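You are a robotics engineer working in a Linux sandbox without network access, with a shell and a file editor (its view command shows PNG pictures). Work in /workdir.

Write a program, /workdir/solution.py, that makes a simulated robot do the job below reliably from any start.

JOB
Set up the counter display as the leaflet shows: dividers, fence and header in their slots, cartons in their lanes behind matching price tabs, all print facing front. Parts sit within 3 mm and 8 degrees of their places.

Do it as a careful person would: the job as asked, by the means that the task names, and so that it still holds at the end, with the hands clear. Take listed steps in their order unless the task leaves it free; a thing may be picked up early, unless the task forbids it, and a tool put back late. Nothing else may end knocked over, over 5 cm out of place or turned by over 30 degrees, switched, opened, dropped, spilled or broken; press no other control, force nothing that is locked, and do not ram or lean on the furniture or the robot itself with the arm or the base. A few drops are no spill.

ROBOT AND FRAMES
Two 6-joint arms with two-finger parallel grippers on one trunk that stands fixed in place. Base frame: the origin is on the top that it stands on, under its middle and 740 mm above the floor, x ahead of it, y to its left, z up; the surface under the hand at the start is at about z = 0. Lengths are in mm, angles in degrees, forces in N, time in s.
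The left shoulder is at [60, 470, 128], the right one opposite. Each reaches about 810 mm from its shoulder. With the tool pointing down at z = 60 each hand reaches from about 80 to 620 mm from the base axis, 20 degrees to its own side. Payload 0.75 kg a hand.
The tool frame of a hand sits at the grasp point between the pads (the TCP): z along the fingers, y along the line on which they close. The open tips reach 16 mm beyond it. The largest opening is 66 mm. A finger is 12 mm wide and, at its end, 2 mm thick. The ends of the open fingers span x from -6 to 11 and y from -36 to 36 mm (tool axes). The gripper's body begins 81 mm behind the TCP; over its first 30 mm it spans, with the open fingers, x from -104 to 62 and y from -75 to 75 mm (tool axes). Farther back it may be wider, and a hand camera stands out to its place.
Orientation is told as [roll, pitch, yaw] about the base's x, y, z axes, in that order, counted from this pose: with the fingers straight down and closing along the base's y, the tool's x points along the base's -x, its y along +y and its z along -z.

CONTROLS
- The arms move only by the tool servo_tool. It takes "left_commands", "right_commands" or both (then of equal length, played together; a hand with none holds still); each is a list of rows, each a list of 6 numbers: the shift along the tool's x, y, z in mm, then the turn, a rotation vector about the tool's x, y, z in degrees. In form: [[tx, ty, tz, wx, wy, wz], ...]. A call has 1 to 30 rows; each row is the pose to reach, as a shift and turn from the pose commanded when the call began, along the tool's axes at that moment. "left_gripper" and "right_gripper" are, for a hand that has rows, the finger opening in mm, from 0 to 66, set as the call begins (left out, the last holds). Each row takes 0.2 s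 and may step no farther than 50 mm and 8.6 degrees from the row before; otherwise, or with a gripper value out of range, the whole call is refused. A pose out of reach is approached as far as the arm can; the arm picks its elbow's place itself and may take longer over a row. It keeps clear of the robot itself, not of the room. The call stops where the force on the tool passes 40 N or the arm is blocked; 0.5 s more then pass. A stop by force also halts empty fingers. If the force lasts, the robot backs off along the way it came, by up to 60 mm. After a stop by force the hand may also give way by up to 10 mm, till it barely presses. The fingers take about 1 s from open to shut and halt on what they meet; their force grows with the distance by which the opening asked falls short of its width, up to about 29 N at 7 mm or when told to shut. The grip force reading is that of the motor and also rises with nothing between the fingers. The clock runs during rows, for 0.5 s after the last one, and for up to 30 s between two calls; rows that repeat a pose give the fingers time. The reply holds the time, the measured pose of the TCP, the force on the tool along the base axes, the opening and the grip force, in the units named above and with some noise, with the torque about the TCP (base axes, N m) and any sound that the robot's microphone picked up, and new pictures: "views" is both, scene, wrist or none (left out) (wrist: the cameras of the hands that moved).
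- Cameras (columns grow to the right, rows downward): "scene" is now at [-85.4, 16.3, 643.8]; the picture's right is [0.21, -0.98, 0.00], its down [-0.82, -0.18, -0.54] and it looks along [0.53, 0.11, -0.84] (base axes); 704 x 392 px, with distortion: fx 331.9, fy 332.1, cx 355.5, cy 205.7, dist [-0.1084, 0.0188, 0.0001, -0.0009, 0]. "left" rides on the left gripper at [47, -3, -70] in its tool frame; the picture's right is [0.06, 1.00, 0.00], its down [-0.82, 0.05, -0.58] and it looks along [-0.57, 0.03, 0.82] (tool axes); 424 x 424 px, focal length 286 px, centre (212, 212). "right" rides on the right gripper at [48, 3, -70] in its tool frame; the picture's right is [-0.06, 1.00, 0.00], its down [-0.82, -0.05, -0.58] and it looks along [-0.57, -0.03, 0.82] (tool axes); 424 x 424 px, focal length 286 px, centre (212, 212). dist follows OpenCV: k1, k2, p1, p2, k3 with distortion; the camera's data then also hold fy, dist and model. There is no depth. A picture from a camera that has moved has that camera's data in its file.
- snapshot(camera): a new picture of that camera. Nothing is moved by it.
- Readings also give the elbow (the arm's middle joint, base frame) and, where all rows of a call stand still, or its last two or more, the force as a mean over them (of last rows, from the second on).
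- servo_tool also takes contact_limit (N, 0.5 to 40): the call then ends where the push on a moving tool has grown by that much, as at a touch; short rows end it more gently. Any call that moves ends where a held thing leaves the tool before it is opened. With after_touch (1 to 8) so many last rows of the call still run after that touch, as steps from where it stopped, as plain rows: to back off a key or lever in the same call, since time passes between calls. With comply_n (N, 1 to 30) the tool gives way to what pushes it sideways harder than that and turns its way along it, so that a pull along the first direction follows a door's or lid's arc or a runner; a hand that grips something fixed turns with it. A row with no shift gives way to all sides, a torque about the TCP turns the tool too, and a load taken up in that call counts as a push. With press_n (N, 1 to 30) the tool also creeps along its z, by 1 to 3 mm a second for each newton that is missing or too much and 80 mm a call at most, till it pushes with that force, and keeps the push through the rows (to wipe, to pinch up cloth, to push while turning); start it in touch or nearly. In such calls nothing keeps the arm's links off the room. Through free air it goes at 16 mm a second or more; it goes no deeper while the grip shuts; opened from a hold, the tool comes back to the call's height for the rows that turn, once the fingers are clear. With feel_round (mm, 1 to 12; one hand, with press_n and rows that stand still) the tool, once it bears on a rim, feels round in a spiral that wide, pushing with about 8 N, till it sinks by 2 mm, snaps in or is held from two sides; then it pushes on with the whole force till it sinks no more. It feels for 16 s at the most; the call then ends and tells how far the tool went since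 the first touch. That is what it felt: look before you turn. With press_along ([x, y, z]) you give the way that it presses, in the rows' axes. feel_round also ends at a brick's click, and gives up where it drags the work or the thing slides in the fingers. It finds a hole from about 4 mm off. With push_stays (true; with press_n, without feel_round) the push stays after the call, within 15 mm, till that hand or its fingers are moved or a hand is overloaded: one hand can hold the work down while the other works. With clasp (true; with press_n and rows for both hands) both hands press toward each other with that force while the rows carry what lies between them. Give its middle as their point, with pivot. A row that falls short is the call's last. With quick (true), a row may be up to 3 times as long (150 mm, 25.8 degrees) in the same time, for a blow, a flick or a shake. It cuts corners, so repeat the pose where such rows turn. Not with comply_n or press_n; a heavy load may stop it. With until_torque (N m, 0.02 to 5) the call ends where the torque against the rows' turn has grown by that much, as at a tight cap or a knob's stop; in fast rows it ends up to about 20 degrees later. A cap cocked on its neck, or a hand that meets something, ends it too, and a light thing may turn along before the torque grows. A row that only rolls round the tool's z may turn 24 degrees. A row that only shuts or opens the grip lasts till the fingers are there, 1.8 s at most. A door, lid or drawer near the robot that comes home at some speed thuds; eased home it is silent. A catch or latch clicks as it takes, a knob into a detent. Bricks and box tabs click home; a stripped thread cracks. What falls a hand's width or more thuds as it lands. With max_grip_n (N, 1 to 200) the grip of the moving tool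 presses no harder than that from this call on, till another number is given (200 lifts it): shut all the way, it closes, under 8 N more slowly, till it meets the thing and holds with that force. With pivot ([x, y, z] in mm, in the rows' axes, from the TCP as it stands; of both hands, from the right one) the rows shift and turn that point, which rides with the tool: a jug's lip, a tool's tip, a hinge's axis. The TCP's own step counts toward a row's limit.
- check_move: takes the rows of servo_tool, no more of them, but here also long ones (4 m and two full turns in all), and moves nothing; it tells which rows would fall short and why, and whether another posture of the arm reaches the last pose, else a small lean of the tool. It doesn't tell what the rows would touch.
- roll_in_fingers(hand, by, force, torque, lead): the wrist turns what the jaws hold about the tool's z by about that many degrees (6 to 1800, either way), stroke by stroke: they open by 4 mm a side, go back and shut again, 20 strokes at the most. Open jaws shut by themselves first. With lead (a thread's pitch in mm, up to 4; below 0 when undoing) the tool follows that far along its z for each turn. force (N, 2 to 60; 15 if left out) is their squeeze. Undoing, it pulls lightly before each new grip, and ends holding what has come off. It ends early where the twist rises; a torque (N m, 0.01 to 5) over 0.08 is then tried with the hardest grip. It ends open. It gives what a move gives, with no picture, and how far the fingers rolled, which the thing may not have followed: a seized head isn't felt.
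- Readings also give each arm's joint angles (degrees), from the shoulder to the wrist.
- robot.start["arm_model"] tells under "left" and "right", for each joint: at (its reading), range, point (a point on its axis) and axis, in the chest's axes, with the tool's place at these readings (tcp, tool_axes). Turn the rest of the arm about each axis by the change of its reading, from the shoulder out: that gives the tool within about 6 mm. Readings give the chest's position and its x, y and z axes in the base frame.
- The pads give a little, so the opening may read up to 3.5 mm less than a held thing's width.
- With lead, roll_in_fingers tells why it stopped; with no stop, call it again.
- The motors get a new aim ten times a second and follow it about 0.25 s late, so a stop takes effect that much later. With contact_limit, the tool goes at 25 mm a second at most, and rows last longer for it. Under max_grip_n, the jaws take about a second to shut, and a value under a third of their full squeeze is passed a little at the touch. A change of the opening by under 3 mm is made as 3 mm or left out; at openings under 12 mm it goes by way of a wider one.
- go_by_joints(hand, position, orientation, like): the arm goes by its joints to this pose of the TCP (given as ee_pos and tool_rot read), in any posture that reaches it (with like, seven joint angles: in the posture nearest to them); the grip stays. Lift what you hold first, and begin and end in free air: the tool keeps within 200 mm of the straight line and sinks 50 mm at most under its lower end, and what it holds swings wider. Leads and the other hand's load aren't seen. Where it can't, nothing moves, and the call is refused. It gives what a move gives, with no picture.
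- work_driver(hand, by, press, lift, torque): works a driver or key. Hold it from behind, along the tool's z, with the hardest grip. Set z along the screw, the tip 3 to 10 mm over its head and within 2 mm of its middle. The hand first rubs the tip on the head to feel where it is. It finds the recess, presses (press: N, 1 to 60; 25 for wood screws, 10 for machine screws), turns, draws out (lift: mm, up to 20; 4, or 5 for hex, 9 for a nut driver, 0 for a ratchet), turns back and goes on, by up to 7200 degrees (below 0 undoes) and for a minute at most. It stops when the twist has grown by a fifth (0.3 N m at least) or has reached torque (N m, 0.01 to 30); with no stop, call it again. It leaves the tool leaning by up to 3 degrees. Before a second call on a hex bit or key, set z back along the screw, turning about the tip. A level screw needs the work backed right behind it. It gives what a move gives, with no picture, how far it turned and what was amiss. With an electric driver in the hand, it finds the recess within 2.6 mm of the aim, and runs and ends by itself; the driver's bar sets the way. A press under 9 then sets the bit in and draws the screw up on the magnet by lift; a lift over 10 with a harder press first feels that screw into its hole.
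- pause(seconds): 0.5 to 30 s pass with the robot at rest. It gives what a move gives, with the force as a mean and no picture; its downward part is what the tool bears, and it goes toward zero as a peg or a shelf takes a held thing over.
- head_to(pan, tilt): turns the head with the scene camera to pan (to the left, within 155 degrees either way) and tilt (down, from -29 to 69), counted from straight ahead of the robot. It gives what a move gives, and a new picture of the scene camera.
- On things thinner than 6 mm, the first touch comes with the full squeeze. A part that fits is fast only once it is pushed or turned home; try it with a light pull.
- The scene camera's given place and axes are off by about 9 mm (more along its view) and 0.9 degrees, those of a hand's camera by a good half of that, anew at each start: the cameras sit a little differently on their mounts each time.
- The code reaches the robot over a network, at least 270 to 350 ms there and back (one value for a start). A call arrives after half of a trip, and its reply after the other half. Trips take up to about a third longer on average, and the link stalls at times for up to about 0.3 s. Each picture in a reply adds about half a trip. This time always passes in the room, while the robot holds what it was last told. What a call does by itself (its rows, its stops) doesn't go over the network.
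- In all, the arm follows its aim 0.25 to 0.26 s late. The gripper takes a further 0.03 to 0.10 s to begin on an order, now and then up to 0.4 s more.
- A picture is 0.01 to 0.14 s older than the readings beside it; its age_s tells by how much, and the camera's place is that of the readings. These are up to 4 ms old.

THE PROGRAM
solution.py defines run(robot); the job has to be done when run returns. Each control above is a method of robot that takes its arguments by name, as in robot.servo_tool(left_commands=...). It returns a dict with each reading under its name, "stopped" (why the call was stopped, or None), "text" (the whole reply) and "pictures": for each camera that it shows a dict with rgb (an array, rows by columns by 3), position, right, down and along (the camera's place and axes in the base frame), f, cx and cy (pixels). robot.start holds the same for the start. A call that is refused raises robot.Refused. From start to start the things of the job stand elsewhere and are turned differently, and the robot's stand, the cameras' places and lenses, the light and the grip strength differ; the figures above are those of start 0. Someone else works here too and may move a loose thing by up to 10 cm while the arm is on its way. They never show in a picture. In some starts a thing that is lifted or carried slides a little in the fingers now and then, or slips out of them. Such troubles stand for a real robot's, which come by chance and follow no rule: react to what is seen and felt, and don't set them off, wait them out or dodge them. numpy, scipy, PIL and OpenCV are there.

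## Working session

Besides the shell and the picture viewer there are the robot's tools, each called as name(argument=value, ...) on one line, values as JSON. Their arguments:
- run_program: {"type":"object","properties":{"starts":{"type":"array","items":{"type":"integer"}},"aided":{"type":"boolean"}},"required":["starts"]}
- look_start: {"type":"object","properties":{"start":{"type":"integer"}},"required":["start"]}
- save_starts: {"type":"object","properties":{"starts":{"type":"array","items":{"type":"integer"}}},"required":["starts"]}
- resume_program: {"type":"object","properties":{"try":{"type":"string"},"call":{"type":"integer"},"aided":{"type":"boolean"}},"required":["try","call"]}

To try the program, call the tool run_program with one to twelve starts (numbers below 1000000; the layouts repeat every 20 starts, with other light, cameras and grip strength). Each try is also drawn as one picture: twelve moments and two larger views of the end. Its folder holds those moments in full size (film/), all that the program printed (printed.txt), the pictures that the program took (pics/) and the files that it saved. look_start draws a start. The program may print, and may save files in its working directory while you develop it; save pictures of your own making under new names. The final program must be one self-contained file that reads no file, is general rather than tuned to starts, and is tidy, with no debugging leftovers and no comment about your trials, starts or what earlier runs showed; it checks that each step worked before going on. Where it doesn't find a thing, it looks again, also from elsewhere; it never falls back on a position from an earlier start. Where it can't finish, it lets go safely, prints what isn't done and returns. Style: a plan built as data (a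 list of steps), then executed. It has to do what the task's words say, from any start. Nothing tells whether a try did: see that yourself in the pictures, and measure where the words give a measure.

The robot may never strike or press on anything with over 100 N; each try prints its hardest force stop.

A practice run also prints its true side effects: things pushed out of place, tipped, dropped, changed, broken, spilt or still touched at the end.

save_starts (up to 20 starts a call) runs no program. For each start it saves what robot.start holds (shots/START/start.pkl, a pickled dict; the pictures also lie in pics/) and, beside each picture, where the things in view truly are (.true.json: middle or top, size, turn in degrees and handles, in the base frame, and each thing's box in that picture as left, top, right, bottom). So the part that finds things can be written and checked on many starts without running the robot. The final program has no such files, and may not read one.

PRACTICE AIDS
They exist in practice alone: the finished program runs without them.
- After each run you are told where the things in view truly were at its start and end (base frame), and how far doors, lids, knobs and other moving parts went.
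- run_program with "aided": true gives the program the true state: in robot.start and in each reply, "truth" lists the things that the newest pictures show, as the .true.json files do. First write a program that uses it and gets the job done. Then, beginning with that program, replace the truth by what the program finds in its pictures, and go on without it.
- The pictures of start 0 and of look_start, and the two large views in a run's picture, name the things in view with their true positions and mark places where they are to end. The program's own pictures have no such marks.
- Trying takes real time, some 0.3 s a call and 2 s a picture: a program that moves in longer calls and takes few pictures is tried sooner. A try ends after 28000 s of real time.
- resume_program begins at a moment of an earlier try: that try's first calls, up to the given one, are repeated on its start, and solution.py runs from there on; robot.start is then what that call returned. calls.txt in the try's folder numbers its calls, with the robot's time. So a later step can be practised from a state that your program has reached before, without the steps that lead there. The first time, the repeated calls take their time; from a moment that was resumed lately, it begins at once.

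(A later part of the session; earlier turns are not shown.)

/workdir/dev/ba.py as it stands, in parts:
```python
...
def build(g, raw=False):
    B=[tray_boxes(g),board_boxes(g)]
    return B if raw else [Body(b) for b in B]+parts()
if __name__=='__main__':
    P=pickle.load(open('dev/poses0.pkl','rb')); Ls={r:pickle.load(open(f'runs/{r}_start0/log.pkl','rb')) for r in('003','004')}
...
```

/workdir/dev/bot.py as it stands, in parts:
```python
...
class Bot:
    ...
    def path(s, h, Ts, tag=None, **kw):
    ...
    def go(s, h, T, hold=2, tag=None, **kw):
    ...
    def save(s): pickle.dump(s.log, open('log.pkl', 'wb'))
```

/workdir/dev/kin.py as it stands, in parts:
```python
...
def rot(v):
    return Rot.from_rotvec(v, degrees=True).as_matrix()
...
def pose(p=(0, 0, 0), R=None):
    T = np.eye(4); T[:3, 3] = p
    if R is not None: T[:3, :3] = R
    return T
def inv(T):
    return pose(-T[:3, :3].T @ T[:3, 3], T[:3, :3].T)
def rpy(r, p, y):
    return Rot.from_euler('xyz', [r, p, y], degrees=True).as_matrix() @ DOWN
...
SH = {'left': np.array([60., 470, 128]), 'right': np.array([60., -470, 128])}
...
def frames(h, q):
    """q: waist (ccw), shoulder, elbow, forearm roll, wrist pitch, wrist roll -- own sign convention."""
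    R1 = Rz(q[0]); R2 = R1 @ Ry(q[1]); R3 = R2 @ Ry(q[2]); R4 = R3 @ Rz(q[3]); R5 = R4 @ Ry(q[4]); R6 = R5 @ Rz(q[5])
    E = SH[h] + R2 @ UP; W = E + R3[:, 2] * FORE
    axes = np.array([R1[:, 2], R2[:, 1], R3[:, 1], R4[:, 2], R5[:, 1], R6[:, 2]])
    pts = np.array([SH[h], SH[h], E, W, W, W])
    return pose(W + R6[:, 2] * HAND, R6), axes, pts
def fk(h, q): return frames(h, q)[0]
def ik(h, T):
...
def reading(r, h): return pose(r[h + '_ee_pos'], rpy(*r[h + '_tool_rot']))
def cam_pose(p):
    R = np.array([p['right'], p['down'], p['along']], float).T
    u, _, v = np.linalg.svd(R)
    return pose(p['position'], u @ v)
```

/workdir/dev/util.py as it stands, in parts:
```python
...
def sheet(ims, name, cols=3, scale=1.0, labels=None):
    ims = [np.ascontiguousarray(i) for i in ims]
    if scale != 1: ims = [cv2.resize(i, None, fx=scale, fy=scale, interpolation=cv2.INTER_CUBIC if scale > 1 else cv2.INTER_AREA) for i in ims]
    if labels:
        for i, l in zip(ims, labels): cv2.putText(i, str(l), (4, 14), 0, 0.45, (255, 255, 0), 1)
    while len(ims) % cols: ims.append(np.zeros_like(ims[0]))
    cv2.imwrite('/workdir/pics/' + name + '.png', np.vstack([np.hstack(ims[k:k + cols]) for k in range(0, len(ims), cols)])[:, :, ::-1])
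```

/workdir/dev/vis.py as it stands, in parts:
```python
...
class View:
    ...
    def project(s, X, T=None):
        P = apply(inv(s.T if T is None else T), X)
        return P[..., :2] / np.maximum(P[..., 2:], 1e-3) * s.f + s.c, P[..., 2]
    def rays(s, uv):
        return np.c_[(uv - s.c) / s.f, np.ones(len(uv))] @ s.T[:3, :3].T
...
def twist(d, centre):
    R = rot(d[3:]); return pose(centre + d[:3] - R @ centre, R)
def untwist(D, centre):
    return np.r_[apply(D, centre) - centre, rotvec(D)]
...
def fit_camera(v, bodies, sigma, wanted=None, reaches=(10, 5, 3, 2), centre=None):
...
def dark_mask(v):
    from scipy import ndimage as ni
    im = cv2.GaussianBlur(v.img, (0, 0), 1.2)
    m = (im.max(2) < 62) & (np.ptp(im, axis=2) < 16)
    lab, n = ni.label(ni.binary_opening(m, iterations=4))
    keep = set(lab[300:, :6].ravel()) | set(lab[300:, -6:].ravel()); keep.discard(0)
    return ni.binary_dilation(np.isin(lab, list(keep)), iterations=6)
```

View /workdir/pics/a.png

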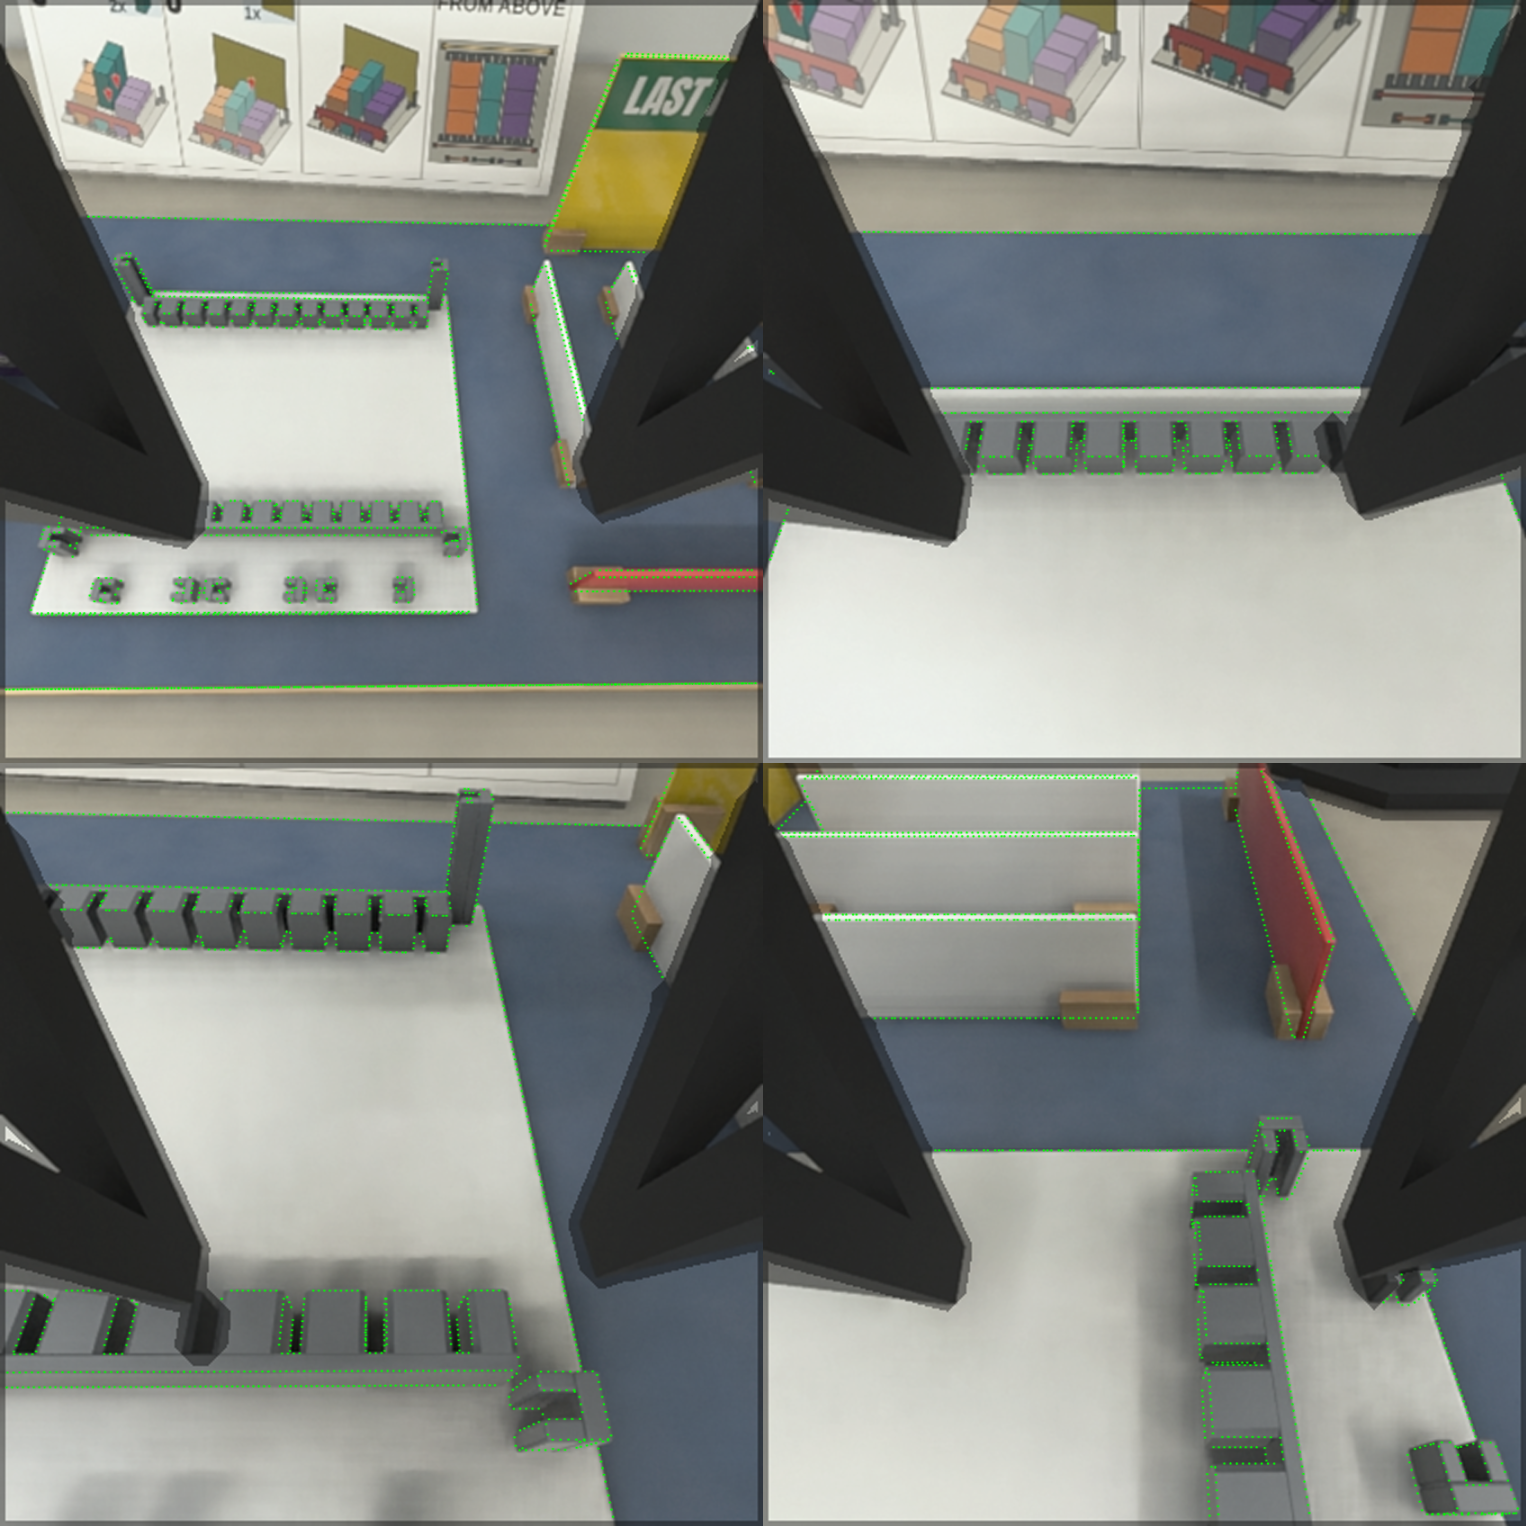

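```bash
cd /workdir; python3 -c "
import sys; sys.path.insert(0,'dev')
from bot import *; from util import *
L=pickle.load(open('runs/004_start0/log.pkl','rb'))
def g(i,x,y,w=140,h=100):
    a=L[i][3]['pictures'][L[i][1]]['rgb'][::-1,::-1][y:y+h,x:x+w]
    return np.clip(a*1.9,0,255).astype(np.uint8)
sheet([g(58,205,285),g(61,240,255),g(68,270,180),g(68,284,324),g(59,110,324),g(61,50,324)],'a',3,4)
"
```

```text
(no output)
```

View /workdir/pics/a.png

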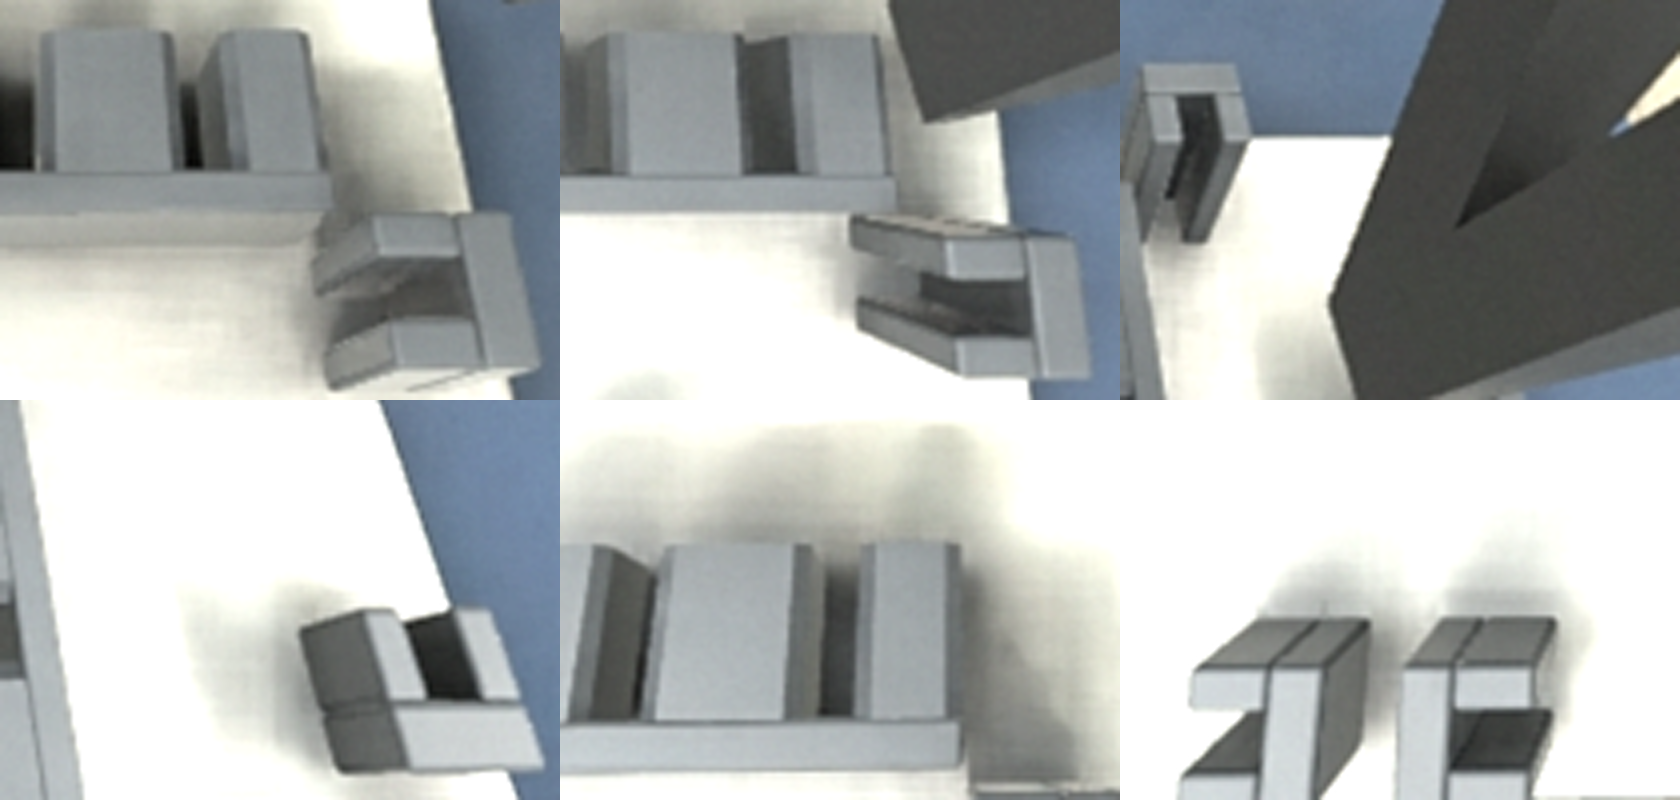

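```bash
cd /workdir; cat > dev/t4.py <<'EOF'
import sys; sys.path.insert(0,'dev')
from bot import *; from util import *; from geo import *
from ba import build
from scipy.optimize import least_squares
P=pickle.load(open('dev/poses1.pkl','rb')); Ls={r:pickle.load(open(f'runs/{r}_start0/log.pkl','rb')) for r in('003','004')}
g=pickle.load(open('dev/g1.pkl','rb')); W=build(g)
MOUNT={'right':pose([47.5,3,-69.8],rot([-26.93,-28.5,90.2])),'left':pose([47.1,-3,-69.8],rot([-28.17,-26.4,83.62]))}
def torque(h,q):
    T,ax,pt=frames(h,q); m=[(0.8,(pt[1]+pt[2])/2,2),(0.9,(pt[2]+pt[3])/2,4),(0.9,pt[3]+T[:3,2]*80,6)]
    t=np.zeros(6)
    for k,c,n in m: t[:n]+=(ax[:n]*np.cross(c-pt[:n],[0,0,-9.81*k/1000])).sum(1)
    return t
for h in('right','left'):
    D=[]
    for run,i,tag,hh,q,T in P:
        if hh!=h or q<0.62: continue
        r=Ls[run][i][3]; v=View(r['pictures'][h],T); v.free&=~dark_mask(v); v.f[:]=284.06
        _,_,H=fit_camera(v,W,[10]*3+[5]*3,None,reaches=(3,2,2))
        qq=ik(h,cam_pose(r['pictures'][h])@inv(MOUNT[h])); 
        D.append((run,i,tag,qq,ik(h,Ls[run][i][2]),v.T,torque(h,qq)))
    for variant in (0,1,2):
        def model(x,d):
            q=d[3]+x[:6]+x[12:18]*d[6]*(variant>0)
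            B=twist(x[18:24]*(variant>1),SH[h])
            return B@fk(h,q)@pose(x[6:9],rot(x[9:12]))@MOUNT[h]
        def f(x):
            r=[untwist(model(x,d)@inv(d[5]),d[5][:3,3]+120*d[5][:3,2])*[1,1,1,3,3,3] for d in D]
            return np.r_[np.ravel(r),x*0.05]
        s=least_squares(f,np.zeros(24),loss='soft_l1')
        R=s.fun[:-24].reshape(-1,6)/[1,1,1,3,3,3]
        print(h,variant,'rms',R.std(0),s.x.reshape(4,6))
        if variant==1:
            for d,rr in zip(D,R):
                if d[2] in('step','base') or (d[2]=='rand' and h=='left'):
                    qt=ik(h,d[5]@inv(pose(s.x[6:9],rot(s.x[9:12]))@MOUNT[h]))
                    print('  ',d[1],d[2],rr,'joint res',qt-d[3]-s.x[:6]-s.x[12:18]*d[6],'lead',d[4]-d[3])
EOF
python3 dev/t4.py
```

```text
Traceback (most recent call last):
  File "/workdir/dev/t4.py", line 20, in <module>
    D.append((run,i,tag,qq,ik(h,Ls[run][i][2]),v.T,torque(h,qq)))
                           ~~^^^^^^^^^^^^^^^^^
  File "/workdir/dev/kin.py", line 35, in ik
    w = T[:3, 3] - HAND * T[:3, 2] - SH[h]
        ~^^^^^^^
TypeError: tuple indices must be integers or slices, not tuple
```

```bash
cd /workdir; sed -i "s/ik(h,Ls\[run\]\[i\]\[2\])/(ik(h,Ls[run][i][2]) if run=='004' else qq)/" dev/t4.py; python3 dev/t4.py | cut -c1-190
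```

```text
right 0 rms [0.71 0.66 0.44 0.13 0.14 0.13] [[ -0.18   0.45  -1.    -0.64   1.78  -1.52]
 [-11.7    1.19   2.75  -0.51   0.25  -1.49]
 [  0.     0.     0.     0.     0.     0.  ]
 [  0.     0.     0.     0.     0.     0.  ]]
right 1 rms [0.66 0.63 0.42 0.15 0.14 0.13] [[ -0.18   0.77  -0.71  -0.69   1.64  -1.52]
 [-11.55   1.06   1.98  -0.5    0.28  -1.49]
 [ -0.    -0.03  -0.05  -0.82  -0.33   0.  ]
 [  0.     0.     0.     0.     0.     0.  ]]
   5 base [-0.1   0.23 -0.23 -0.09  0.07 -0.01] joint res [-0.   -0.14  0.19 -0.04 -0.15 -0.01] lead [-0.14  0.39  0.47  0.07 -0.58 -0.05]
   6 step [-0.14  0.18 -0.1  -0.02  0.02  0.01] joint res [-0.02 -0.05  0.07 -0.01 -0.05 -0.  ] lead [-0.05  0.69 -0.02  0.31  0.01 -0.02]
   7 step [-0.34  0.33 -0.03 -0.04  0.04 -0.03] joint res [-0.04 -0.09  0.15 -0.03 -0.11 -0.07] lead [ 0.    0.71  0.32  0.25 -0.07  0.05]
   8 step [-0.4   0.39 -0.27 -0.06  0.02 -0.03] joint res [-0.06 -0.11  0.13 -0.   -0.08 -0.09] lead [ 0.03  0.48  0.58  0.33 -0.28  0.  ]
   9 step [-0.26  0.23 -0.46 -0.1   0.08 -0.05] joint res [-0.02 -0.15  0.16 -0.05 -0.13 -0.06] lead [0.16 0.63 0.46 0.24 0.07 0.09]
   10 step [-0.5   0.42 -0.18 -0.02  0.07 -0.05] joint res [-0.04 -0.09  0.12 -0.07 -0.07 -0.09] lead [0.03 0.71 0.32 0.28 0.25 0.03]
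   11 step [-0.19  0.28 -0.16 -0.05  0.1  -0.05] joint res [ 0.01 -0.12  0.17 -0.08 -0.12 -0.04] lead [0.1  0.61 0.29 0.32 0.29 0.13]
   12 step [-0.16  0.3  -0.04 -0.05  0.08 -0.06] joint res [-0.   -0.12  0.19 -0.06 -0.14 -0.05] lead [-0.2   0.28 -0.02  0.09  0.08 -0.16]
   13 step [-0.36  0.34 -0.25 -0.05  0.05 -0.05] joint res [-0.04 -0.11  0.13 -0.04 -0.08 -0.08] lead [-0.26 -0.01 -0.39  0.13  0.07 -0.24]
   14 step [-0.05  0.21 -0.04 -0.05  0.05 -0.05] joint res [ 0.   -0.1   0.16 -0.04 -0.12 -0.04] lead [-0.12 -0.28 -0.49  0.18 -0.17 -0.16]
   15 step [-0.19  0.08 -0.12 -0.06  0.04 -0.06] joint res [-0.01 -0.08  0.1  -0.02 -0.1  -0.07] lead [-0.09 -0.51 -0.8  -0.1   0.08 -0.13]
   16 step [-0.02  0.23 -0.19 -0.07  0.01 -0.04] joint res [-0.02 -0.12  0.15  0.01 -0.1  -0.06] lead [-0.02 -0.81 -0.81 -0.08  0.04 -0.07]
   17 step [-0.05  0.1  -0.17 -0.09  0.01 -0.  ] joint res [-0.02 -0.1   0.12  0.02 -0.11 -0.03] lead [-0.   -0.85 -0.52  0.04 -0.16 -0.01]
   18 step [-0.07  0.29 -0.22 -0.1  -0.03 -0.01] joint res [-0.05 -0.14  0.18  0.06 -0.13 -0.06] lead [-0.06 -0.91 -0.67  0.07  0.12  0.  ]
   19 step [-0.32  0.36 -0.18 -0.09 -0.05 -0.  ] joint res [-0.09 -0.11  0.14  0.07 -0.09 -0.1 ] lead [ 0.04 -0.89 -0.8  -0.02  0.03  0.06]
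   20 step [-0.3   0.08 -0.15 -0.07 -0.01 -0.03] joint res [-0.06 -0.05  0.05  0.04 -0.06 -0.09] lead [ 0.09 -0.75 -0.85 -0.08  0.34  0.06]
   21 step [-0.3  -0.1   0.19 -0.07 -0.01  0.02] joint res [-0.04 -0.    0.04  0.04 -0.09 -0.03] lead [-0.05 -0.91 -0.91 -0.01  0.1  -0.09]
   22 step [-0.37 -0.14  0.16 -0.05 -0.05  0.06] joint res [-0.06  0.05 -0.06  0.06 -0.02 -0.  ] lead [-0.06 -0.77 -0.81  0.08  0.19 -0.1 ]
   23 step [-0.47  0.05  0.12 -0.06 -0.06  0.01] joint res [-0.09  0.    0.01  0.08 -0.05 -0.08] lead [ 0.08 -0.8  -0.7  -0.11  0.09  0.17]
   24 step [-0.62 -0.21  0.11 -0.05 -0.03  0.05] joint res [-0.08  0.07 -0.1   0.05 -0.01 -0.03] lead [ 0.37 -0.41 -0.45  0.03  0.39  0.46]
   25 step [-0.38  0.1   0.04 -0.06 -0.03  0.06] joint res [-0.07 -0.01  0.03  0.05 -0.05 -0.01] lead [ 0.31 -0.14 -0.07  0.12  0.27  0.43]
   26 step [-0.18  0.1  -0.31 -0.14  0.02 -0.03] joint res [-0.04 -0.13  0.16  0.03 -0.16 -0.07] lead [0.27 0.14 0.04 0.22 0.3  0.27]
   27 step [-0.31  0.29 -0.15 -0.09  0.05  0.  ] joint res [-0.04 -0.12  0.18 -0.01 -0.15 -0.03] lead [0.3  0.45 0.03 0.14 0.25 0.3 ]
   28 step [-0.39  0.26  0.18 -0.08  0.02  0.01] joint res [-0.06 -0.09  0.18  0.02 -0.17 -0.05] lead [ 0.25  0.74 -0.01  0.1   0.42  0.25]
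   29 step [-0.13  0.24 -0.28 -0.05  0.05  0.  ] joint res [-0.01 -0.1   0.12 -0.03 -0.08 -0.  ] lead [ 0.21  0.71 -0.03  0.2   0.5   0.21]
right 2 rms [0.41 0.29 0.32 0.1  0.1  0.11] [[  0.12   0.51  -0.69  -0.99   1.42  -1.3 ]
 [-11.34   1.17   4.16  -0.44   0.12  -1.27]
 [ -0.    -0.03   0.09   0.02  -0.11   0.  ]
 [  3.26   0.51   2.28   0.32   0.42   0.12]]
left 0 rms [0.67 0.57 0.5  0.17 0.14 0.16] [[-2.25 -0.24  0.3   3.84 -2.05 -0.47]
 [-4.9  -2.92  2.13  0.16 -0.17 -0.48]
 [ 0.    0.    0.    0.    0.    0.  ]
 [ 0.    0.    0.    0.    0.    0.  ]]
left 1 rms [0.61 0.56 0.3  0.18 0.13 0.16] [[-2.26 -0.66 -0.99  3.87 -1.99 -0.48]
 [-4.93 -3.03  2.68  0.18 -0.15 -0.49]
 [-0.    0.04  0.32  0.37 -0.13  0.  ]
 [ 0.    0.    0.    0.    0.    0.  ]]
   75 base [ 0.21  0.28  0.06  0.1  -0.15  0.14] joint res [ 0.05 -0.02  0.02 -0.18 -0.06  0.21] lead [ 0.05 -0.06  0.5  -0.31 -0.19  0.01]
   81 rand [-0.08  0.8   0.7   0.17  0.23  0.01] joint res [-0.12  0.03  0.17  0.14 -0.47 -0.03] lead [ 0.35 -1.09  0.57 -0.87 -0.17  0.55]
   82 rand [-0.08 -0.19 -0.34  0.1  -0.16  0.07] joint res [ 0.12 -0.06  0.02 -0.24  0.04  0.26] lead [-0.14  0.5  -0.72 -0.5   0.15 -0.01]
   83 rand [-0.89 -0.33 -0.2   0.26  0.13 -0.35] joint res [ 0.08 -0.37  0.62  0.   -0.6  -0.08] lead [ 0.09  0.1  -0.3  -0.65  0.03  0.35]
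   84 rand [ 0.18  1.   -0.04 -0.08  0.04 -0.19] joint res [-0.15  0.15 -0.24  0.11  0.08 -0.37] lead [-0.14 -1.49  0.88 -0.36 -0.68  0.62]
   85 rand [-0.09  0.54  0.4   0.05  0.07  0.07] joint res [-0.03  0.06 -0.    0.03 -0.13  0.05] lead [-0.07  0.39 -0.61 -0.4  -0.04  0.02]
   86 rand [-0.13 -0.42  0.03 -0.12 -0.14 -0.21] joint res [ 0.05  0.11 -0.19 -0.06  0.26 -0.14] lead [ 0.37 -0.08  0.16 -0.2  -0.41  0.31]
   87 rand [ 0.35 -0.67  0.35  0.09 -0.06  0.13] joint res [ 0.02 -0.32  0.61 -0.09 -0.37  0.08] lead [-0.05 -0.19  0.31 -0.36 -0.37 -0.14]
   88 rand [ 0.58 -0.16  0.16 -0.31  0.1  -0.21] joint res [-0.21  0.11 -0.2   0.4   0.38 -0.57] lead [ 0.36 -1.4   0.6  -0.76 -0.58  0.82]
   89 rand [ 0.23 -0.15 -0.11  0.1   0.13 -0.04] joint res [-0.07 -0.17  0.27  0.12 -0.23 -0.13] lead [ 0.18 -0.03  0.13 -0.41 -0.22 -0.13]
   90 rand [ 0.1  -0.34  0.05 -0.02  0.13 -0.12] joint res [-0.07 -0.06  0.14  0.19 -0.04 -0.22] lead [-0.09 -0.14  0.61 -0.22 -0.75 -0.06]
   91 rand [-0.06  0.48  0.46  0.21  0.03  0.2 ] joint res [ 0.02 -0.08  0.25 -0.05 -0.41  0.19] lead [ 0.01  0.11  0.52 -0.76 -0.12  0.5 ]
   92 rand [ 0.2   0.58 -0.12 -0.48  0.14 -0.16] joint res [-0.27  0.3  -0.55  0.59  0.6  -0.64] lead [ 0.1  -1.26  0.65 -0.72 -0.47  0.48]
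   93 rand [-0.02 -0.23 -0.03  0.13 -0.18  0.05] joint res [ 0.1  -0.16  0.22 -0.22 -0.16  0.13] lead [ 0.06  0.32 -0.68 -0.4   0.08  0.21]
   94 rand [ 0.09 -0.27 -0.28 -0.27  0.15 -0.04] joint res [-0.12  0.06 -0.18  0.29  0.3  -0.18] lead [ 0.19 -1.65  0.86 -0.23 -0.4   0.26]
   95 rand [-0.18 -0.24  0.09 -0.05 -0.    0.02] joint res [ 0.02 -0.01  0.04 -0.    0.01  0.05] lead [ 0.04  0.02 -0.44 -0.52  0.05  0.17]
   96 rand [-0.49 -0.67  0.02  0.02  0.24  0.02] joint res [-0.02 -0.18  0.39  0.28 -0.27 -0.12] lead [ 0.38 -1.51  0.35 -0.64 -0.4   0.36]
   97 rand [-0.18 -0.51 -0.28  0.09  0.05  0.09] joint res [ 0.05 -0.18  0.27 -0.01 -0.2   0.12] lead [ 0.18 -1.25 -0.18 -0.74  0.02  0.39]
   98 rand [ 0.03 -0.89 -0.21  0.23 -0.09  0.15] joint res [ 0.16 -0.28  0.44 -0.21 -0.27  0.37] lead [ 0.   -0.11  0.31 -0.27 -0.62  0.15]
   99 rand [ 0.13  0.86 -0.18 -0.03  0.13 -0.18] joint res [-0.15  0.07 -0.15  0.15 -0.03 -0.35] lead [-0.05 -1.15 -0.06 -0.56  0.16  0.44]
   100 rand [ 0.41 -0.26  0.28 -0.14  0.22 -0.06] joint res [-0.13  0.04  0.09  0.27  0.07 -0.19] lead [-0.13 -0.07 -0.01 -0.32 -0.16 -0.49]
   101 rand [ 0.41  0.53  0.47 -0.12 -0.06  0.12] joint res [-0.04  0.16 -0.17 -0.06  0.13  0.11] lead [ 0.46 -1.28  0.   -0.7   0.35  0.65]
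   102 rand [ 0.02 -0.1  -0.32  0.12  0.27 -0.07] joint res [-0.07 -0.25  0.33  0.14 -0.36 -0.04] lead [ 0.25  0.23 -0.33 -0.58 -0.09  0.66]
left 2 rms [0.2  0.34 0.21 0.11 0.09 0.16] [[-0.74 -0.18 -0.98  3.72 -2.1  -0.1 ]
 [-5.08 -2.91  0.92  0.21  0.03 -0.1 ]
 [-0.   -0.02  0.2  -0.07 -0.06 -0.  ]
 [-6.84 -0.71 -0.1   0.56  0.06 -0.73]]
```

```bash
cd /workdir; cat > solution.py <<'EOF'
import sys; sys.path.insert(0, '/workdir/dev')
from bot import *
def run(robot):
    b = Bot(robot)
    b.go('left', pose([200, 400, 300], rpy(0, 0, 0)))
    h = 'right'
    T = pose([280, -40, 120], rpy(0, 0, 0)); q = ik(h, T)
    b.go(h, T, tag='base')
    for k in range(6): b.go(h, T, tag='same')
    for k in list(range(1, 21)) + list(range(19, -1, -1)):
        b.go(h, fk(h, q + np.array([0.05, 0.12, 0.12, 0.05, 0.05, 0.05]) * k), tag='step')
    rng = np.random.default_rng(1)
    for n in range(16):
        b.go(h, pose(T[:3, 3] + rng.uniform(-20, 20, 3), T[:3, :3]), hold=0, tag='away')
        amp = np.array([0.35, 1.1, 1.1, 0.4, 0.4, 0.35])
        if n < 8: seq = [1, 1, -0.9, -0.9, 0.75, 0.75, -0.6, -0.6, 0.45, 0.45, -0.3, -0.3, 0.15, 0, 0]
        else: seq = [1.3, -1.2, 1.1, -1, 0.9, -0.8, 0.7, -0.6, 0.5, -0.4, 0.3, -0.2, 0.1, 0, 0]
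        b.path(h, [T] + [fk(h, q + amp * s) for s in seq], tag='dither')
    for n in range(10):
        b.go(h, pose(T[:3, 3] + [0, 0, 20], T[:3, :3]), tag='away')
        b.go(h, T, tag='down')
    b.save()
EOF
```

```text
(no output)
```

run_program(starts=[21])

```text
start 21: the program ran to its end; ended at 187 s after 100 calls; force stops 0; side effects: none; picture: runs/005_start21/film.png
truly, at the start (base frame, mm): lane divider middle [370.0, -215.0, 30.0], turned 0.0 degrees; lane divider middle [370.0, -270.0, 30.0], turned 0.0 degrees; lane divider middle [370.0, -325.0, 30.0], turned 0.0 degrees; lane divider middle [370.0, -380.0, 30.0], turned 0.0 degrees; front fence middle [245.0, -300.0, 30.0], turned -90.0 degrees; header panel middle [491.0, -330.0, 82.0], turned -90.0 degrees; orange price tab middle [240.0, 295.0, 28.0], turned -90.0 degrees; peg carton middle [312.0, 300.0, 41.0], turned -87.0 degrees; peg carton middle [312.0, 212.0, 41.0], turned -92.0 degrees; peg carton middle [312.0, 124.0, 41.0], turned -89.0 degrees; teal price tab middle [240.0, 210.0, 28.0], turned -90.0 degrees; straw carton middle [472.0, 300.0, 60.0], turned -92.0 degrees; straw carton middle [472.0, 212.0, 60.0], turned -89.0 degrees; purple price tab middle [240.0, 125.0, 28.0], turned -90.0 degrees; tea light carton middle [390.0, 300.0, 41.0], turned -89.0 degrees; tea light carton middle [390.0, 212.0, 41.0], turned -87.0 degrees
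truly, at the end (base frame, mm): lane divider middle [370.0, -215.0, 30.0], turned 0.0 degrees; lane divider middle [370.0, -270.0, 30.0], turned 0.0 degrees; lane divider middle [370.0, -325.0, 30.0], turned 0.0 degrees; lane divider middle [370.0, -380.0, 30.0], turned 0.0 degrees; front fence middle [245.0, -300.0, 30.0], turned -90.0 degrees; header panel middle [491.0, -330.0, 82.0], turned -90.0 degrees; orange price tab middle [240.0, 295.0, 28.0], turned -90.0 degrees; peg carton middle [312.0, 300.0, 41.0], turned -87.0 degrees; peg carton middle [312.0, 212.0, 41.0], turned -92.0 degrees; peg carton middle [312.0, 124.0, 41.0], turned -89.0 degrees; teal price tab middle [240.0, 210.0, 28.0], turned -90.0 degrees; straw carton middle [472.0, 300.0, 60.0], turned -92.0 degrees; straw carton middle [472.0, 212.0, 60.0], turned -89.0 degrees; purple price tab middle [240.0, 125.0, 28.0], turned -90.0 degrees; tea light carton middle [390.0, 300.0, 41.0], turned -89.0 degrees; tea light carton middle [390.0, 212.0, 41.0], turned -87.0 degrees
```

```bash
cd /workdir; python3 -c "
import sys; sys.path.insert(0,'dev')
from bot import *
import glob
L=pickle.load(open(sorted(glob.glob('runs/*/log.pkl'))[-1],'rb'))
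q0=None
for i,(tag,h,c,r) in enumerate(L):
    if h=='right' and tag!='away':
        if q0 is None: q0=ik(h,c); p0=c[:3,3]
        print(tag,(ik(h,c)-q0)[0].round(2),ik(h,reading(r,h))-q0, reading(r,h)[:3,3]-c[:3,3])
"
```

```text
base 0.0 [-0.04 -0.6  -0.08  0.01  0.01 -0.34] [0.4 0.2 5.5]
same 0.0 [-0.01 -0.55 -0.08 -0.04  0.06 -0.31] [0.3 0.1 5.1]
same 0.0 [-0.   -0.49 -0.05 -0.04 -0.04 -0.3 ] [0.3 0.3 4.4]
same 0.0 [ 0.01 -0.43 -0.07 -0.08  0.01 -0.27] [0.3 0.2 4. ]
same 0.0 [-0.02 -0.44 -0.01  0.01 -0.01 -0.33] [0.2 0.  3.7]
same 0.0 [-0.03 -0.44  0.07  0.01 -0.07 -0.33] [ 0.2 -0.1  3.4]
same 0.0 [-0.01 -0.4   0.02 -0.04  0.03 -0.3 ] [ 0.1 -0.2  3.3]
step 0.05 [-0.02 -0.4   0.26 -0.04 -0.22 -0.31] [ 0.96 -0.03  3.63]
step 0.1 [-0.01 -0.39  0.31  0.05 -0.23  0.08] [1.41 0.34 4.95]
step 0.15 [-0.02 -0.21  0.41 -0.    0.02  0.08] [ 1.87 -0.57  4.47]
step 0.2 [-0.02 -0.17  0.49  0.04  0.04  0.07] [ 2.43 -0.48  5.38]
step 0.25 [0.06 0.11 0.52 0.04 0.17 0.25] [ 2.39 -0.39  4.49]
step 0.3 [0.12 0.21 0.57 0.04 0.25 0.31] [ 2.56 -0.19  4.99]
step 0.35 [0.14 0.19 0.89 0.18 0.12 0.3 ] [ 2.42 -0.38  5.09]
step 0.4 [0.27 0.46 0.99 0.13 0.29 0.43] [ 1.99 -0.57  3.98]
step 0.45 [0.38 0.52 0.98 0.23 0.29 0.52] [1.76 0.45 5.17]
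step 0.5 [0.44 0.88 1.07 0.14 0.46 0.59] [ 1.93 -0.02  3.25]
step 0.55 [0.5  0.86 1.15 0.23 0.45 0.64] [1.91 0.51 4.63]
step 0.6 [0.48 0.94 1.57 0.37 0.36 0.58] [ 1.78 -0.35  3.5 ]
step 0.65 [0.47 0.96 1.69 0.46 0.26 0.55] [ 2.36 -0.    4.27]
step 0.7 [0.57 1.34 1.57 0.43 0.75 0.74] [ 2.04 -0.45  3.33]
step 0.75 [0.66 1.36 1.64 0.43 0.66 0.82] [2.22 0.31 4.38]
step 0.8 [0.64 1.34 2.03 0.52 0.56 0.78] [ 2.3  -0.43  4.13]
step 0.85 [0.79 1.35 2.33 0.58 0.39 0.91] [ 1.58 -0.06  4.18]
step 0.9 [0.8  1.59 2.28 0.63 0.77 0.89] [ 1.66 -0.58  4.01]
step 0.95 [0.91 1.66 2.22 0.59 0.86 1.  ] [1.85 0.2  5.35]
step 1.0 [0.96 1.91 2.34 0.66 1.06 1.12] [ 1.54 -0.31  4.28]
step 0.95 [0.97 1.99 2.33 0.62 1.08 1.14] [ 0.65 -0.9   2.15]
step 0.9 [0.98 2.06 2.18 0.62 1.17 1.15] [-0.14 -0.98  0.81]
step 0.85 [0.97 1.99 2.25 0.61 0.93 1.14] [-0.72 -1.06 -0.62]
step 0.8 [0.95 2.09 1.93 0.6  1.16 1.03] [-1.1  -1.03 -1.37]
step 0.75 [0.95 2.05 1.95 0.54 0.6  0.96] [-0.98  0.11 -2.82]
step 0.7 [0.85 2.07 1.87 0.54 0.66 0.87] [-1.06 -0.55 -4.17]
step 0.65 [0.85 2.01 1.99 0.4  0.43 0.89] [-1.34 -1.   -5.83]
step 0.6 [0.82 1.95 2.02 0.44 0.37 0.86] [-2.12 -1.35 -7.1 ]
step 0.55 [0.85 1.97 1.76 0.25 0.51 0.83] [-2.29 -1.39 -7.57]
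step 0.5 [0.77 1.97 1.69 0.29 0.27 0.75] [-2.17 -1.02 -8.85]
step 0.45 [0.67 1.84 1.83 0.33 0.18 0.65] [ -2.54  -1.95 -10.03]
step 0.4 [0.66 1.92 1.58 0.23 0.3  0.56] [ -2.71  -1.97 -11.02]
step 0.35 [0.53 1.85 1.35 0.31 0.42 0.42] [ -2.58  -2.08 -10.91]
step 0.3 [0.46 1.79 1.19 0.3  0.42 0.25] [ -2.54  -2.09 -11.21]
step 0.25 [ 0.44  1.68  1.22 -0.06  0.32  0.31] [ -2.01  -2.89 -12.11]
step 0.2 [0.44 1.46 1.13 0.03 0.23 0.2 ] [ -2.77  -2.38 -11.42]
step 0.15 [0.35 1.35 0.76 0.12 0.08 0.2 ] [ -2.23  -0.97 -10.33]
step 0.1 [0.24 1.18 0.72 0.12 0.07 0.11] [ -2.19  -1.46 -10.35]
step 0.05 [ 0.21  1.13  0.61 -0.15  0.09  0.03] [ -1.74  -2.03 -10.97]
step 0.0 [ 0.24  1.06  0.27 -0.19  0.14  0.07] [ -2.1  -1.1 -10.3]
dither 0.0 [-0.03  0.1  -0.   -0.23 -0.1   0.2 ] [ 1.1 -0.2 -0.8]
dither 0.0 [ 0.35  0.23  0.21 -0.32 -0.04  0.4 ] [-2.   0.1 -3. ]
dither 0.0 [-0.19  0.77 -0.02 -0.14 -0.04 -0.07] [ 1.9 -0.9 -6.4]
dither 0.0 [-0.09  0.17  0.03 -0.23 -0.2  -0.05] [ 1.6 -0.2 -1.6]
dither 0.0 [-0.    0.25 -0.15 -0.23  0.13  0.14] [ 0.8 -0.2 -1.3]
dither 0.0 [ 0.22  0.43 -0.25 -0.09  0.    0.33] [-0.9  1.6 -2.3]
dither 0.0 [ 0.08  0.52 -0.1  -0.23  0.02  0.22] [ 0.2  0.2 -3.9]
dither 0.0 [-0.02  0.29 -0.79 -0.09  0.23 -0.01] [1.6 2.1 1.6]
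dither 0.0 [ 0.13  0.64  0.29 -0.05 -0.17  0.14] [-1.2 -0.3 -6.9]
dither 0.0 [ 0.11 -0.1  -0.25 -0.18  0.48  0.04] [-0.5 -0.4  2.1]
dither 0.0 [-0.06  0.14  0.5  -0.19 -0.07  0.07] [ 0.1 -2.3 -3.8]
dither 0.0 [ 0.1   0.3   0.27 -0.32  0.06  0.25] [-0.4 -1.4 -3.9]
dither 0.0 [ 0.08  0.18  0.23 -0.14 -0.14  0.  ] [-0.4 -0.4 -2.7]
dither 0.0 [ 0.1   0.06 -0.43 -0.18  0.28  0.23] [0.2 0.9 1.7]
dither 0.0 [ 0.03 -0.05  0.09 -0.18  0.1   0.06] [ 0.  -0.8 -0. ]
dither 0.0 [ 0.16  0.28  0.12 -0.14 -0.13  0.28] [-0.8  0.3 -3. ]
down 0.0 [ 0.15  0.21 -0.63 -0.09  0.15  0.27] [0.1 2.4 1.5]
down 0.0 [ 0.11  0.22 -0.61 -0.04  0.26  0.22] [0.1 1.9 1.3]
down 0.0 [ 0.05  0.08 -0.6  -0.09  0.02  0.07] [1.  2.3 2.4]
down 0.0 [ 0.01  0.12 -0.18 -0.04 -0.08  0.02] [ 0.5  0.9 -0.1]
down 0.0 [-0.01  0.08 -0.39  0.    0.08 -0.01] [0.7 1.2 1.3]
down 0.0 [-0.01 -0.03  0.67 -0.05 -0.33  0.1 ] [-0.6 -1.7 -3.2]
down 0.0 [ 0.    0.   -0.04 -0.05  0.13  0.11] [ 0.  -0.3  0.2]
down 0.0 [ 0.03 -0.11  0.32 -0.04 -0.34  0.14] [-0.2 -0.1 -0.7]
down 0.0 [ 0.01 -0.09 -0.58  0.    0.23  0.11] [0.7 1.6 3.8]
down 0.0 [-0.01 -0.1  -0.28  0.05  0.07  0.08] [0.4 0.9 2.3]
```

```bash
cd /workdir; cat > dev/t5.py <<'EOF'
import sys; sys.path.insert(0,'dev')
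from bot import *; from util import *; from geo import *
from scipy.optimize import least_squares
MOUNT={'right':pose([47.5,3,-69.8],rot([-26.93,-28.5,90.2])),'left':pose([47.1,-3,-69.8],rot([-28.17,-26.4,83.62]))}
S=[]
for s in range(20):
    d=pickle.load(open(f'shots/{s}/start.pkl','rb'))
    for h in('left','right'): S.append(((s,h),d['pictures'][h],d[h+'_finger_gap']))
L=pickle.load(open('runs/004_start0/log.pkl','rb'))
for tag,h,c,r in L:
    if tag=='gap' and r[h+'_finger_gap']>10: S.append(((0,h),r['pictures'][h],r[h+'_finger_gap']))
for h in ('left','right'):
    M=np.array([untwist(inv(reading(d,h))@cam_pose(d['pictures'][h])@inv(MOUNT[h]),MOUNT[h][:3,3]) for d in [pickle.load(open(f'shots/{s}/start.pkl','rb')) for s in range(20)]])
    print(h,M.mean(0),M.std(0))
sheet([np.clip((p['rgb'][::-1,::-1]/255.)**0.6*255,0,255).astype(np.uint8) for k,p,g in S[:24]],'a',6,0.65,[k for k,p,g in S])
EOF
python3 dev/t5.py
```

```text
left [0.25 0.2  0.06 0.08 0.02 0.03] [0.26 0.24 0.18 0.06 0.05 0.05]
right [-0.25 -0.25 -0.15  0.05  0.02  0.03] [0.5  0.45 0.18 0.05 0.06 0.05]
```

View /workdir/pics/a.png

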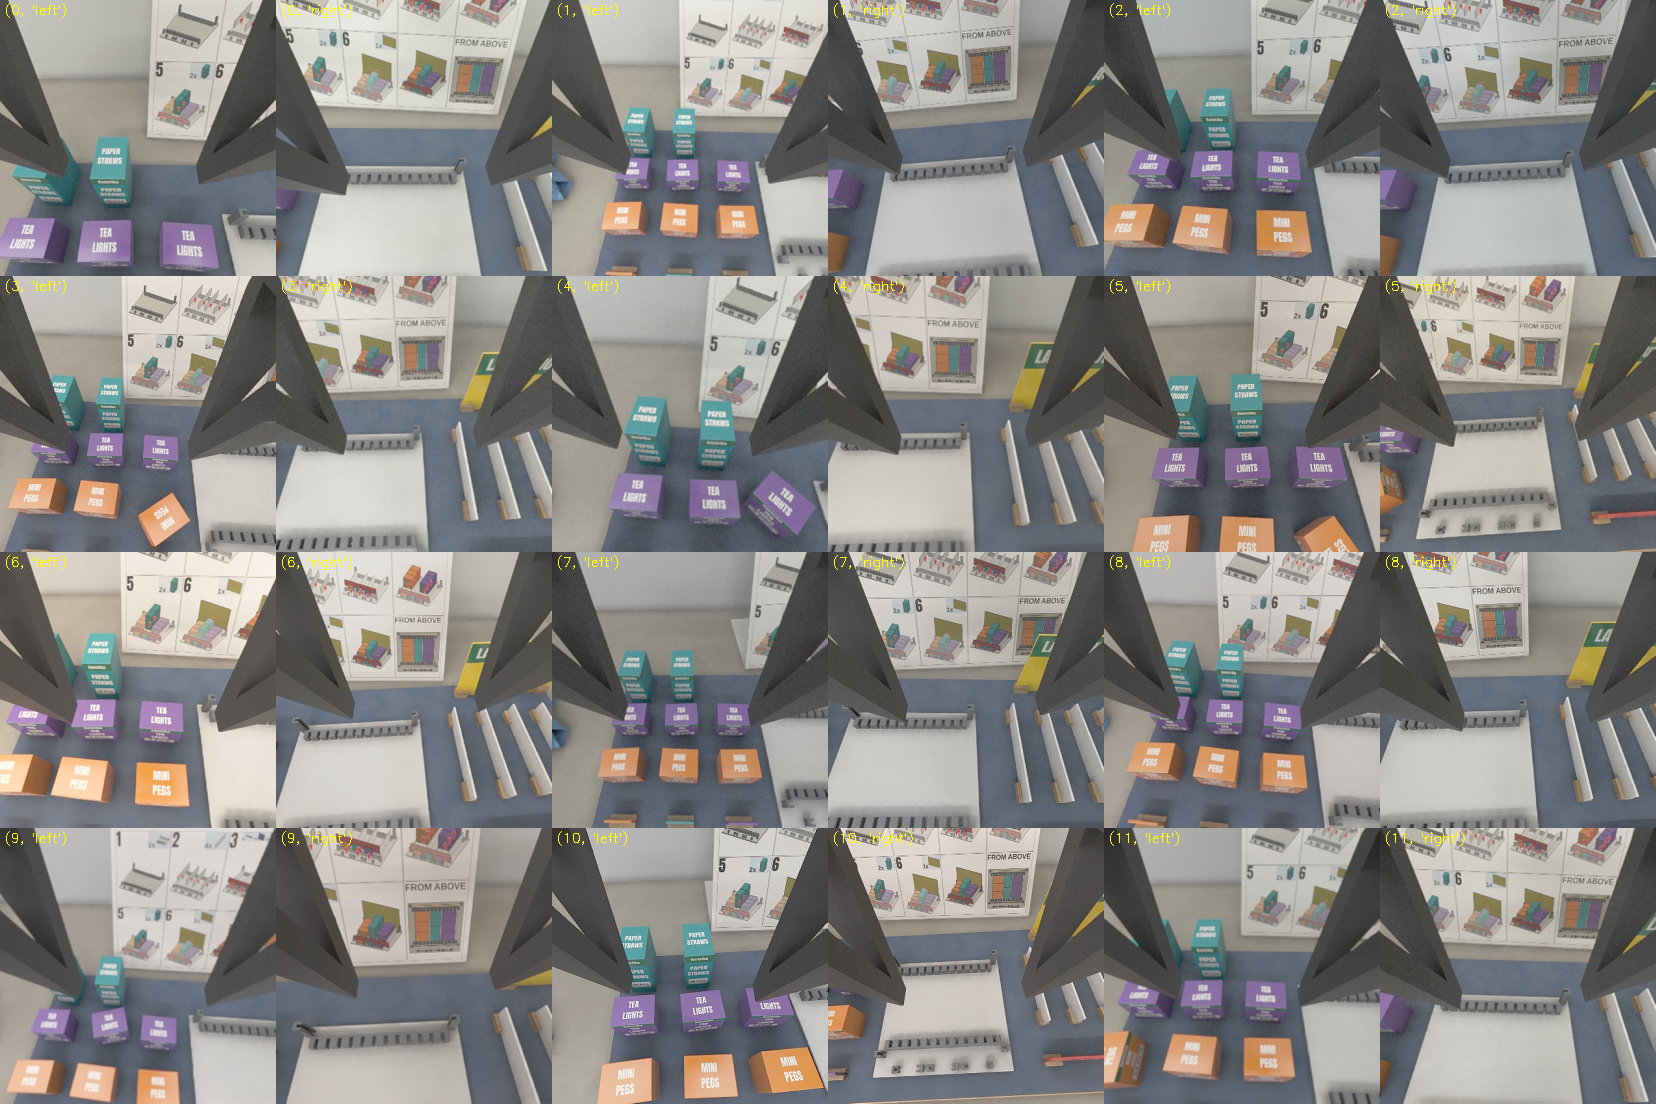

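```bash
cd /workdir; cat > dev/t6.py <<'EOF'
import sys; sys.path.insert(0,'dev')
from bot import *; from util import *; from geo import *
from scipy.optimize import least_squares
MOUNT={'right':pose([47.4,3,-69.8],rot([-26.93,-28.5,90.2])),'left':pose([47.4,-3,-69.8],rot([-28.17,-26.4,83.62]))}
S=[]
for s in range(20):
    d=pickle.load(open(f'shots/{s}/start.pkl','rb'))
    for h in('left','right'): S.append(((s,h),d['pictures'][h],d[h+'_finger_gap']))
L=pickle.load(open('runs/004_start0/log.pkl','rb'))
for tag,h,c,r in L:
    if tag=='gap' and r[h+'_finger_gap']>10: S.append(((0,h),r['pictures'][h],r[h+'_finger_gap']))
keys=sorted(set(k for k,_,_ in S))
def points(F,g):
    A,B,C,D=F; X=[];Dd=[]
    for s in(1,-1):
        for P,Q,t in((A,B,np.linspace(0,0.96,30)),(B,C,np.linspace(0.2,0.8,6)),(C,D,np.linspace(0.1,1,25))):
            p=P+t[:,None]*(Q-P); p=p*[1,s,1]+[0,s*g/2,0]; X.append(p); Dd.append(np.tile((Q-P)*[1,s,1]*s,(len(t),1)))
    return np.vstack(X),np.vstack(Dd)
def edges(v,F,g):
    X,D=points(F,g); uv=v.project(X)[0]; d=v.project(X+D*0.01)[0]-uv; d/=np.linalg.norm(d,axis=1)[:,None]
    n=len(X); return dict(X=X,uv=uv,n=np.c_[-d[:,1],d[:,0]],change=np.ones((n,3))/3**.5,size=np.full(n,80.),level=np.full(n,70.))
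def unpack(x): return np.array([[x[0],x[1],-25],x[2:5],x[5:8],[x[8],x[9],-2]])
def mount(k,m): return twist(m,MOUNT[k[1]][:3,3])@MOUNT[k[1]]
if __name__=='__main__':
  V=[View(p,MOUNT[k[1]]) for k,p,g in S]
  # seed from hand-read corners in the gap series of the right hand
  v=V[1]; v.T=mount((0,'right'),np.array([-11.4,1.1,3,0,0,0]))
  def back(u,y):
      d=v.rays(np.array([u],float))[0]; return v.T[:3,3]+d*(y-v.T[1,3])/d[1]
  for u,y in(((101,168),-33),((94,139),-33),((312,155),33),((316,124),33),((0,400),-34),((424,400),34)): print(back(u,y))
  print(v.project(np.array([[0,33,16.],[0,-33,16]]))[0])
  x=np.array([-14,1.,-4,0,15,5,0.5,15,12,12]); F=unpack(x)
  im=[]
  for j in(1,41,42,46):
      vv=V[j]; 
      if S[j][0][1]=='right': vv.T=v.T
      a=cv2.resize(np.clip((vv.rgb/255.)**0.6*255,0,255).astype(np.uint8),None,fx=1,fy=1)
      E=edges(vv,F,S[j][2])
      for u,n in zip(E['uv'],E['n']): cv2.line(a,tuple(u.astype(int)),tuple((u+4*n).astype(int)),(0,255,0)); cv2.circle(a,tuple(u.astype(int)),1,(255,0,0))
      im.append(a)
  sheet(im,'a',4)
EOF
python3 dev/t6.py
```

```text
[ -2.43 -33.    14.74]
[  6.56 -33.    16.08]
[-2.27 33.   15.39]
[ 7.18 33.   16.01]
[-14.6  -34.   -46.03]
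[-15.13  34.   -47.47]
[[312.48 147.29]
 [100.09 159.2 ]]
```

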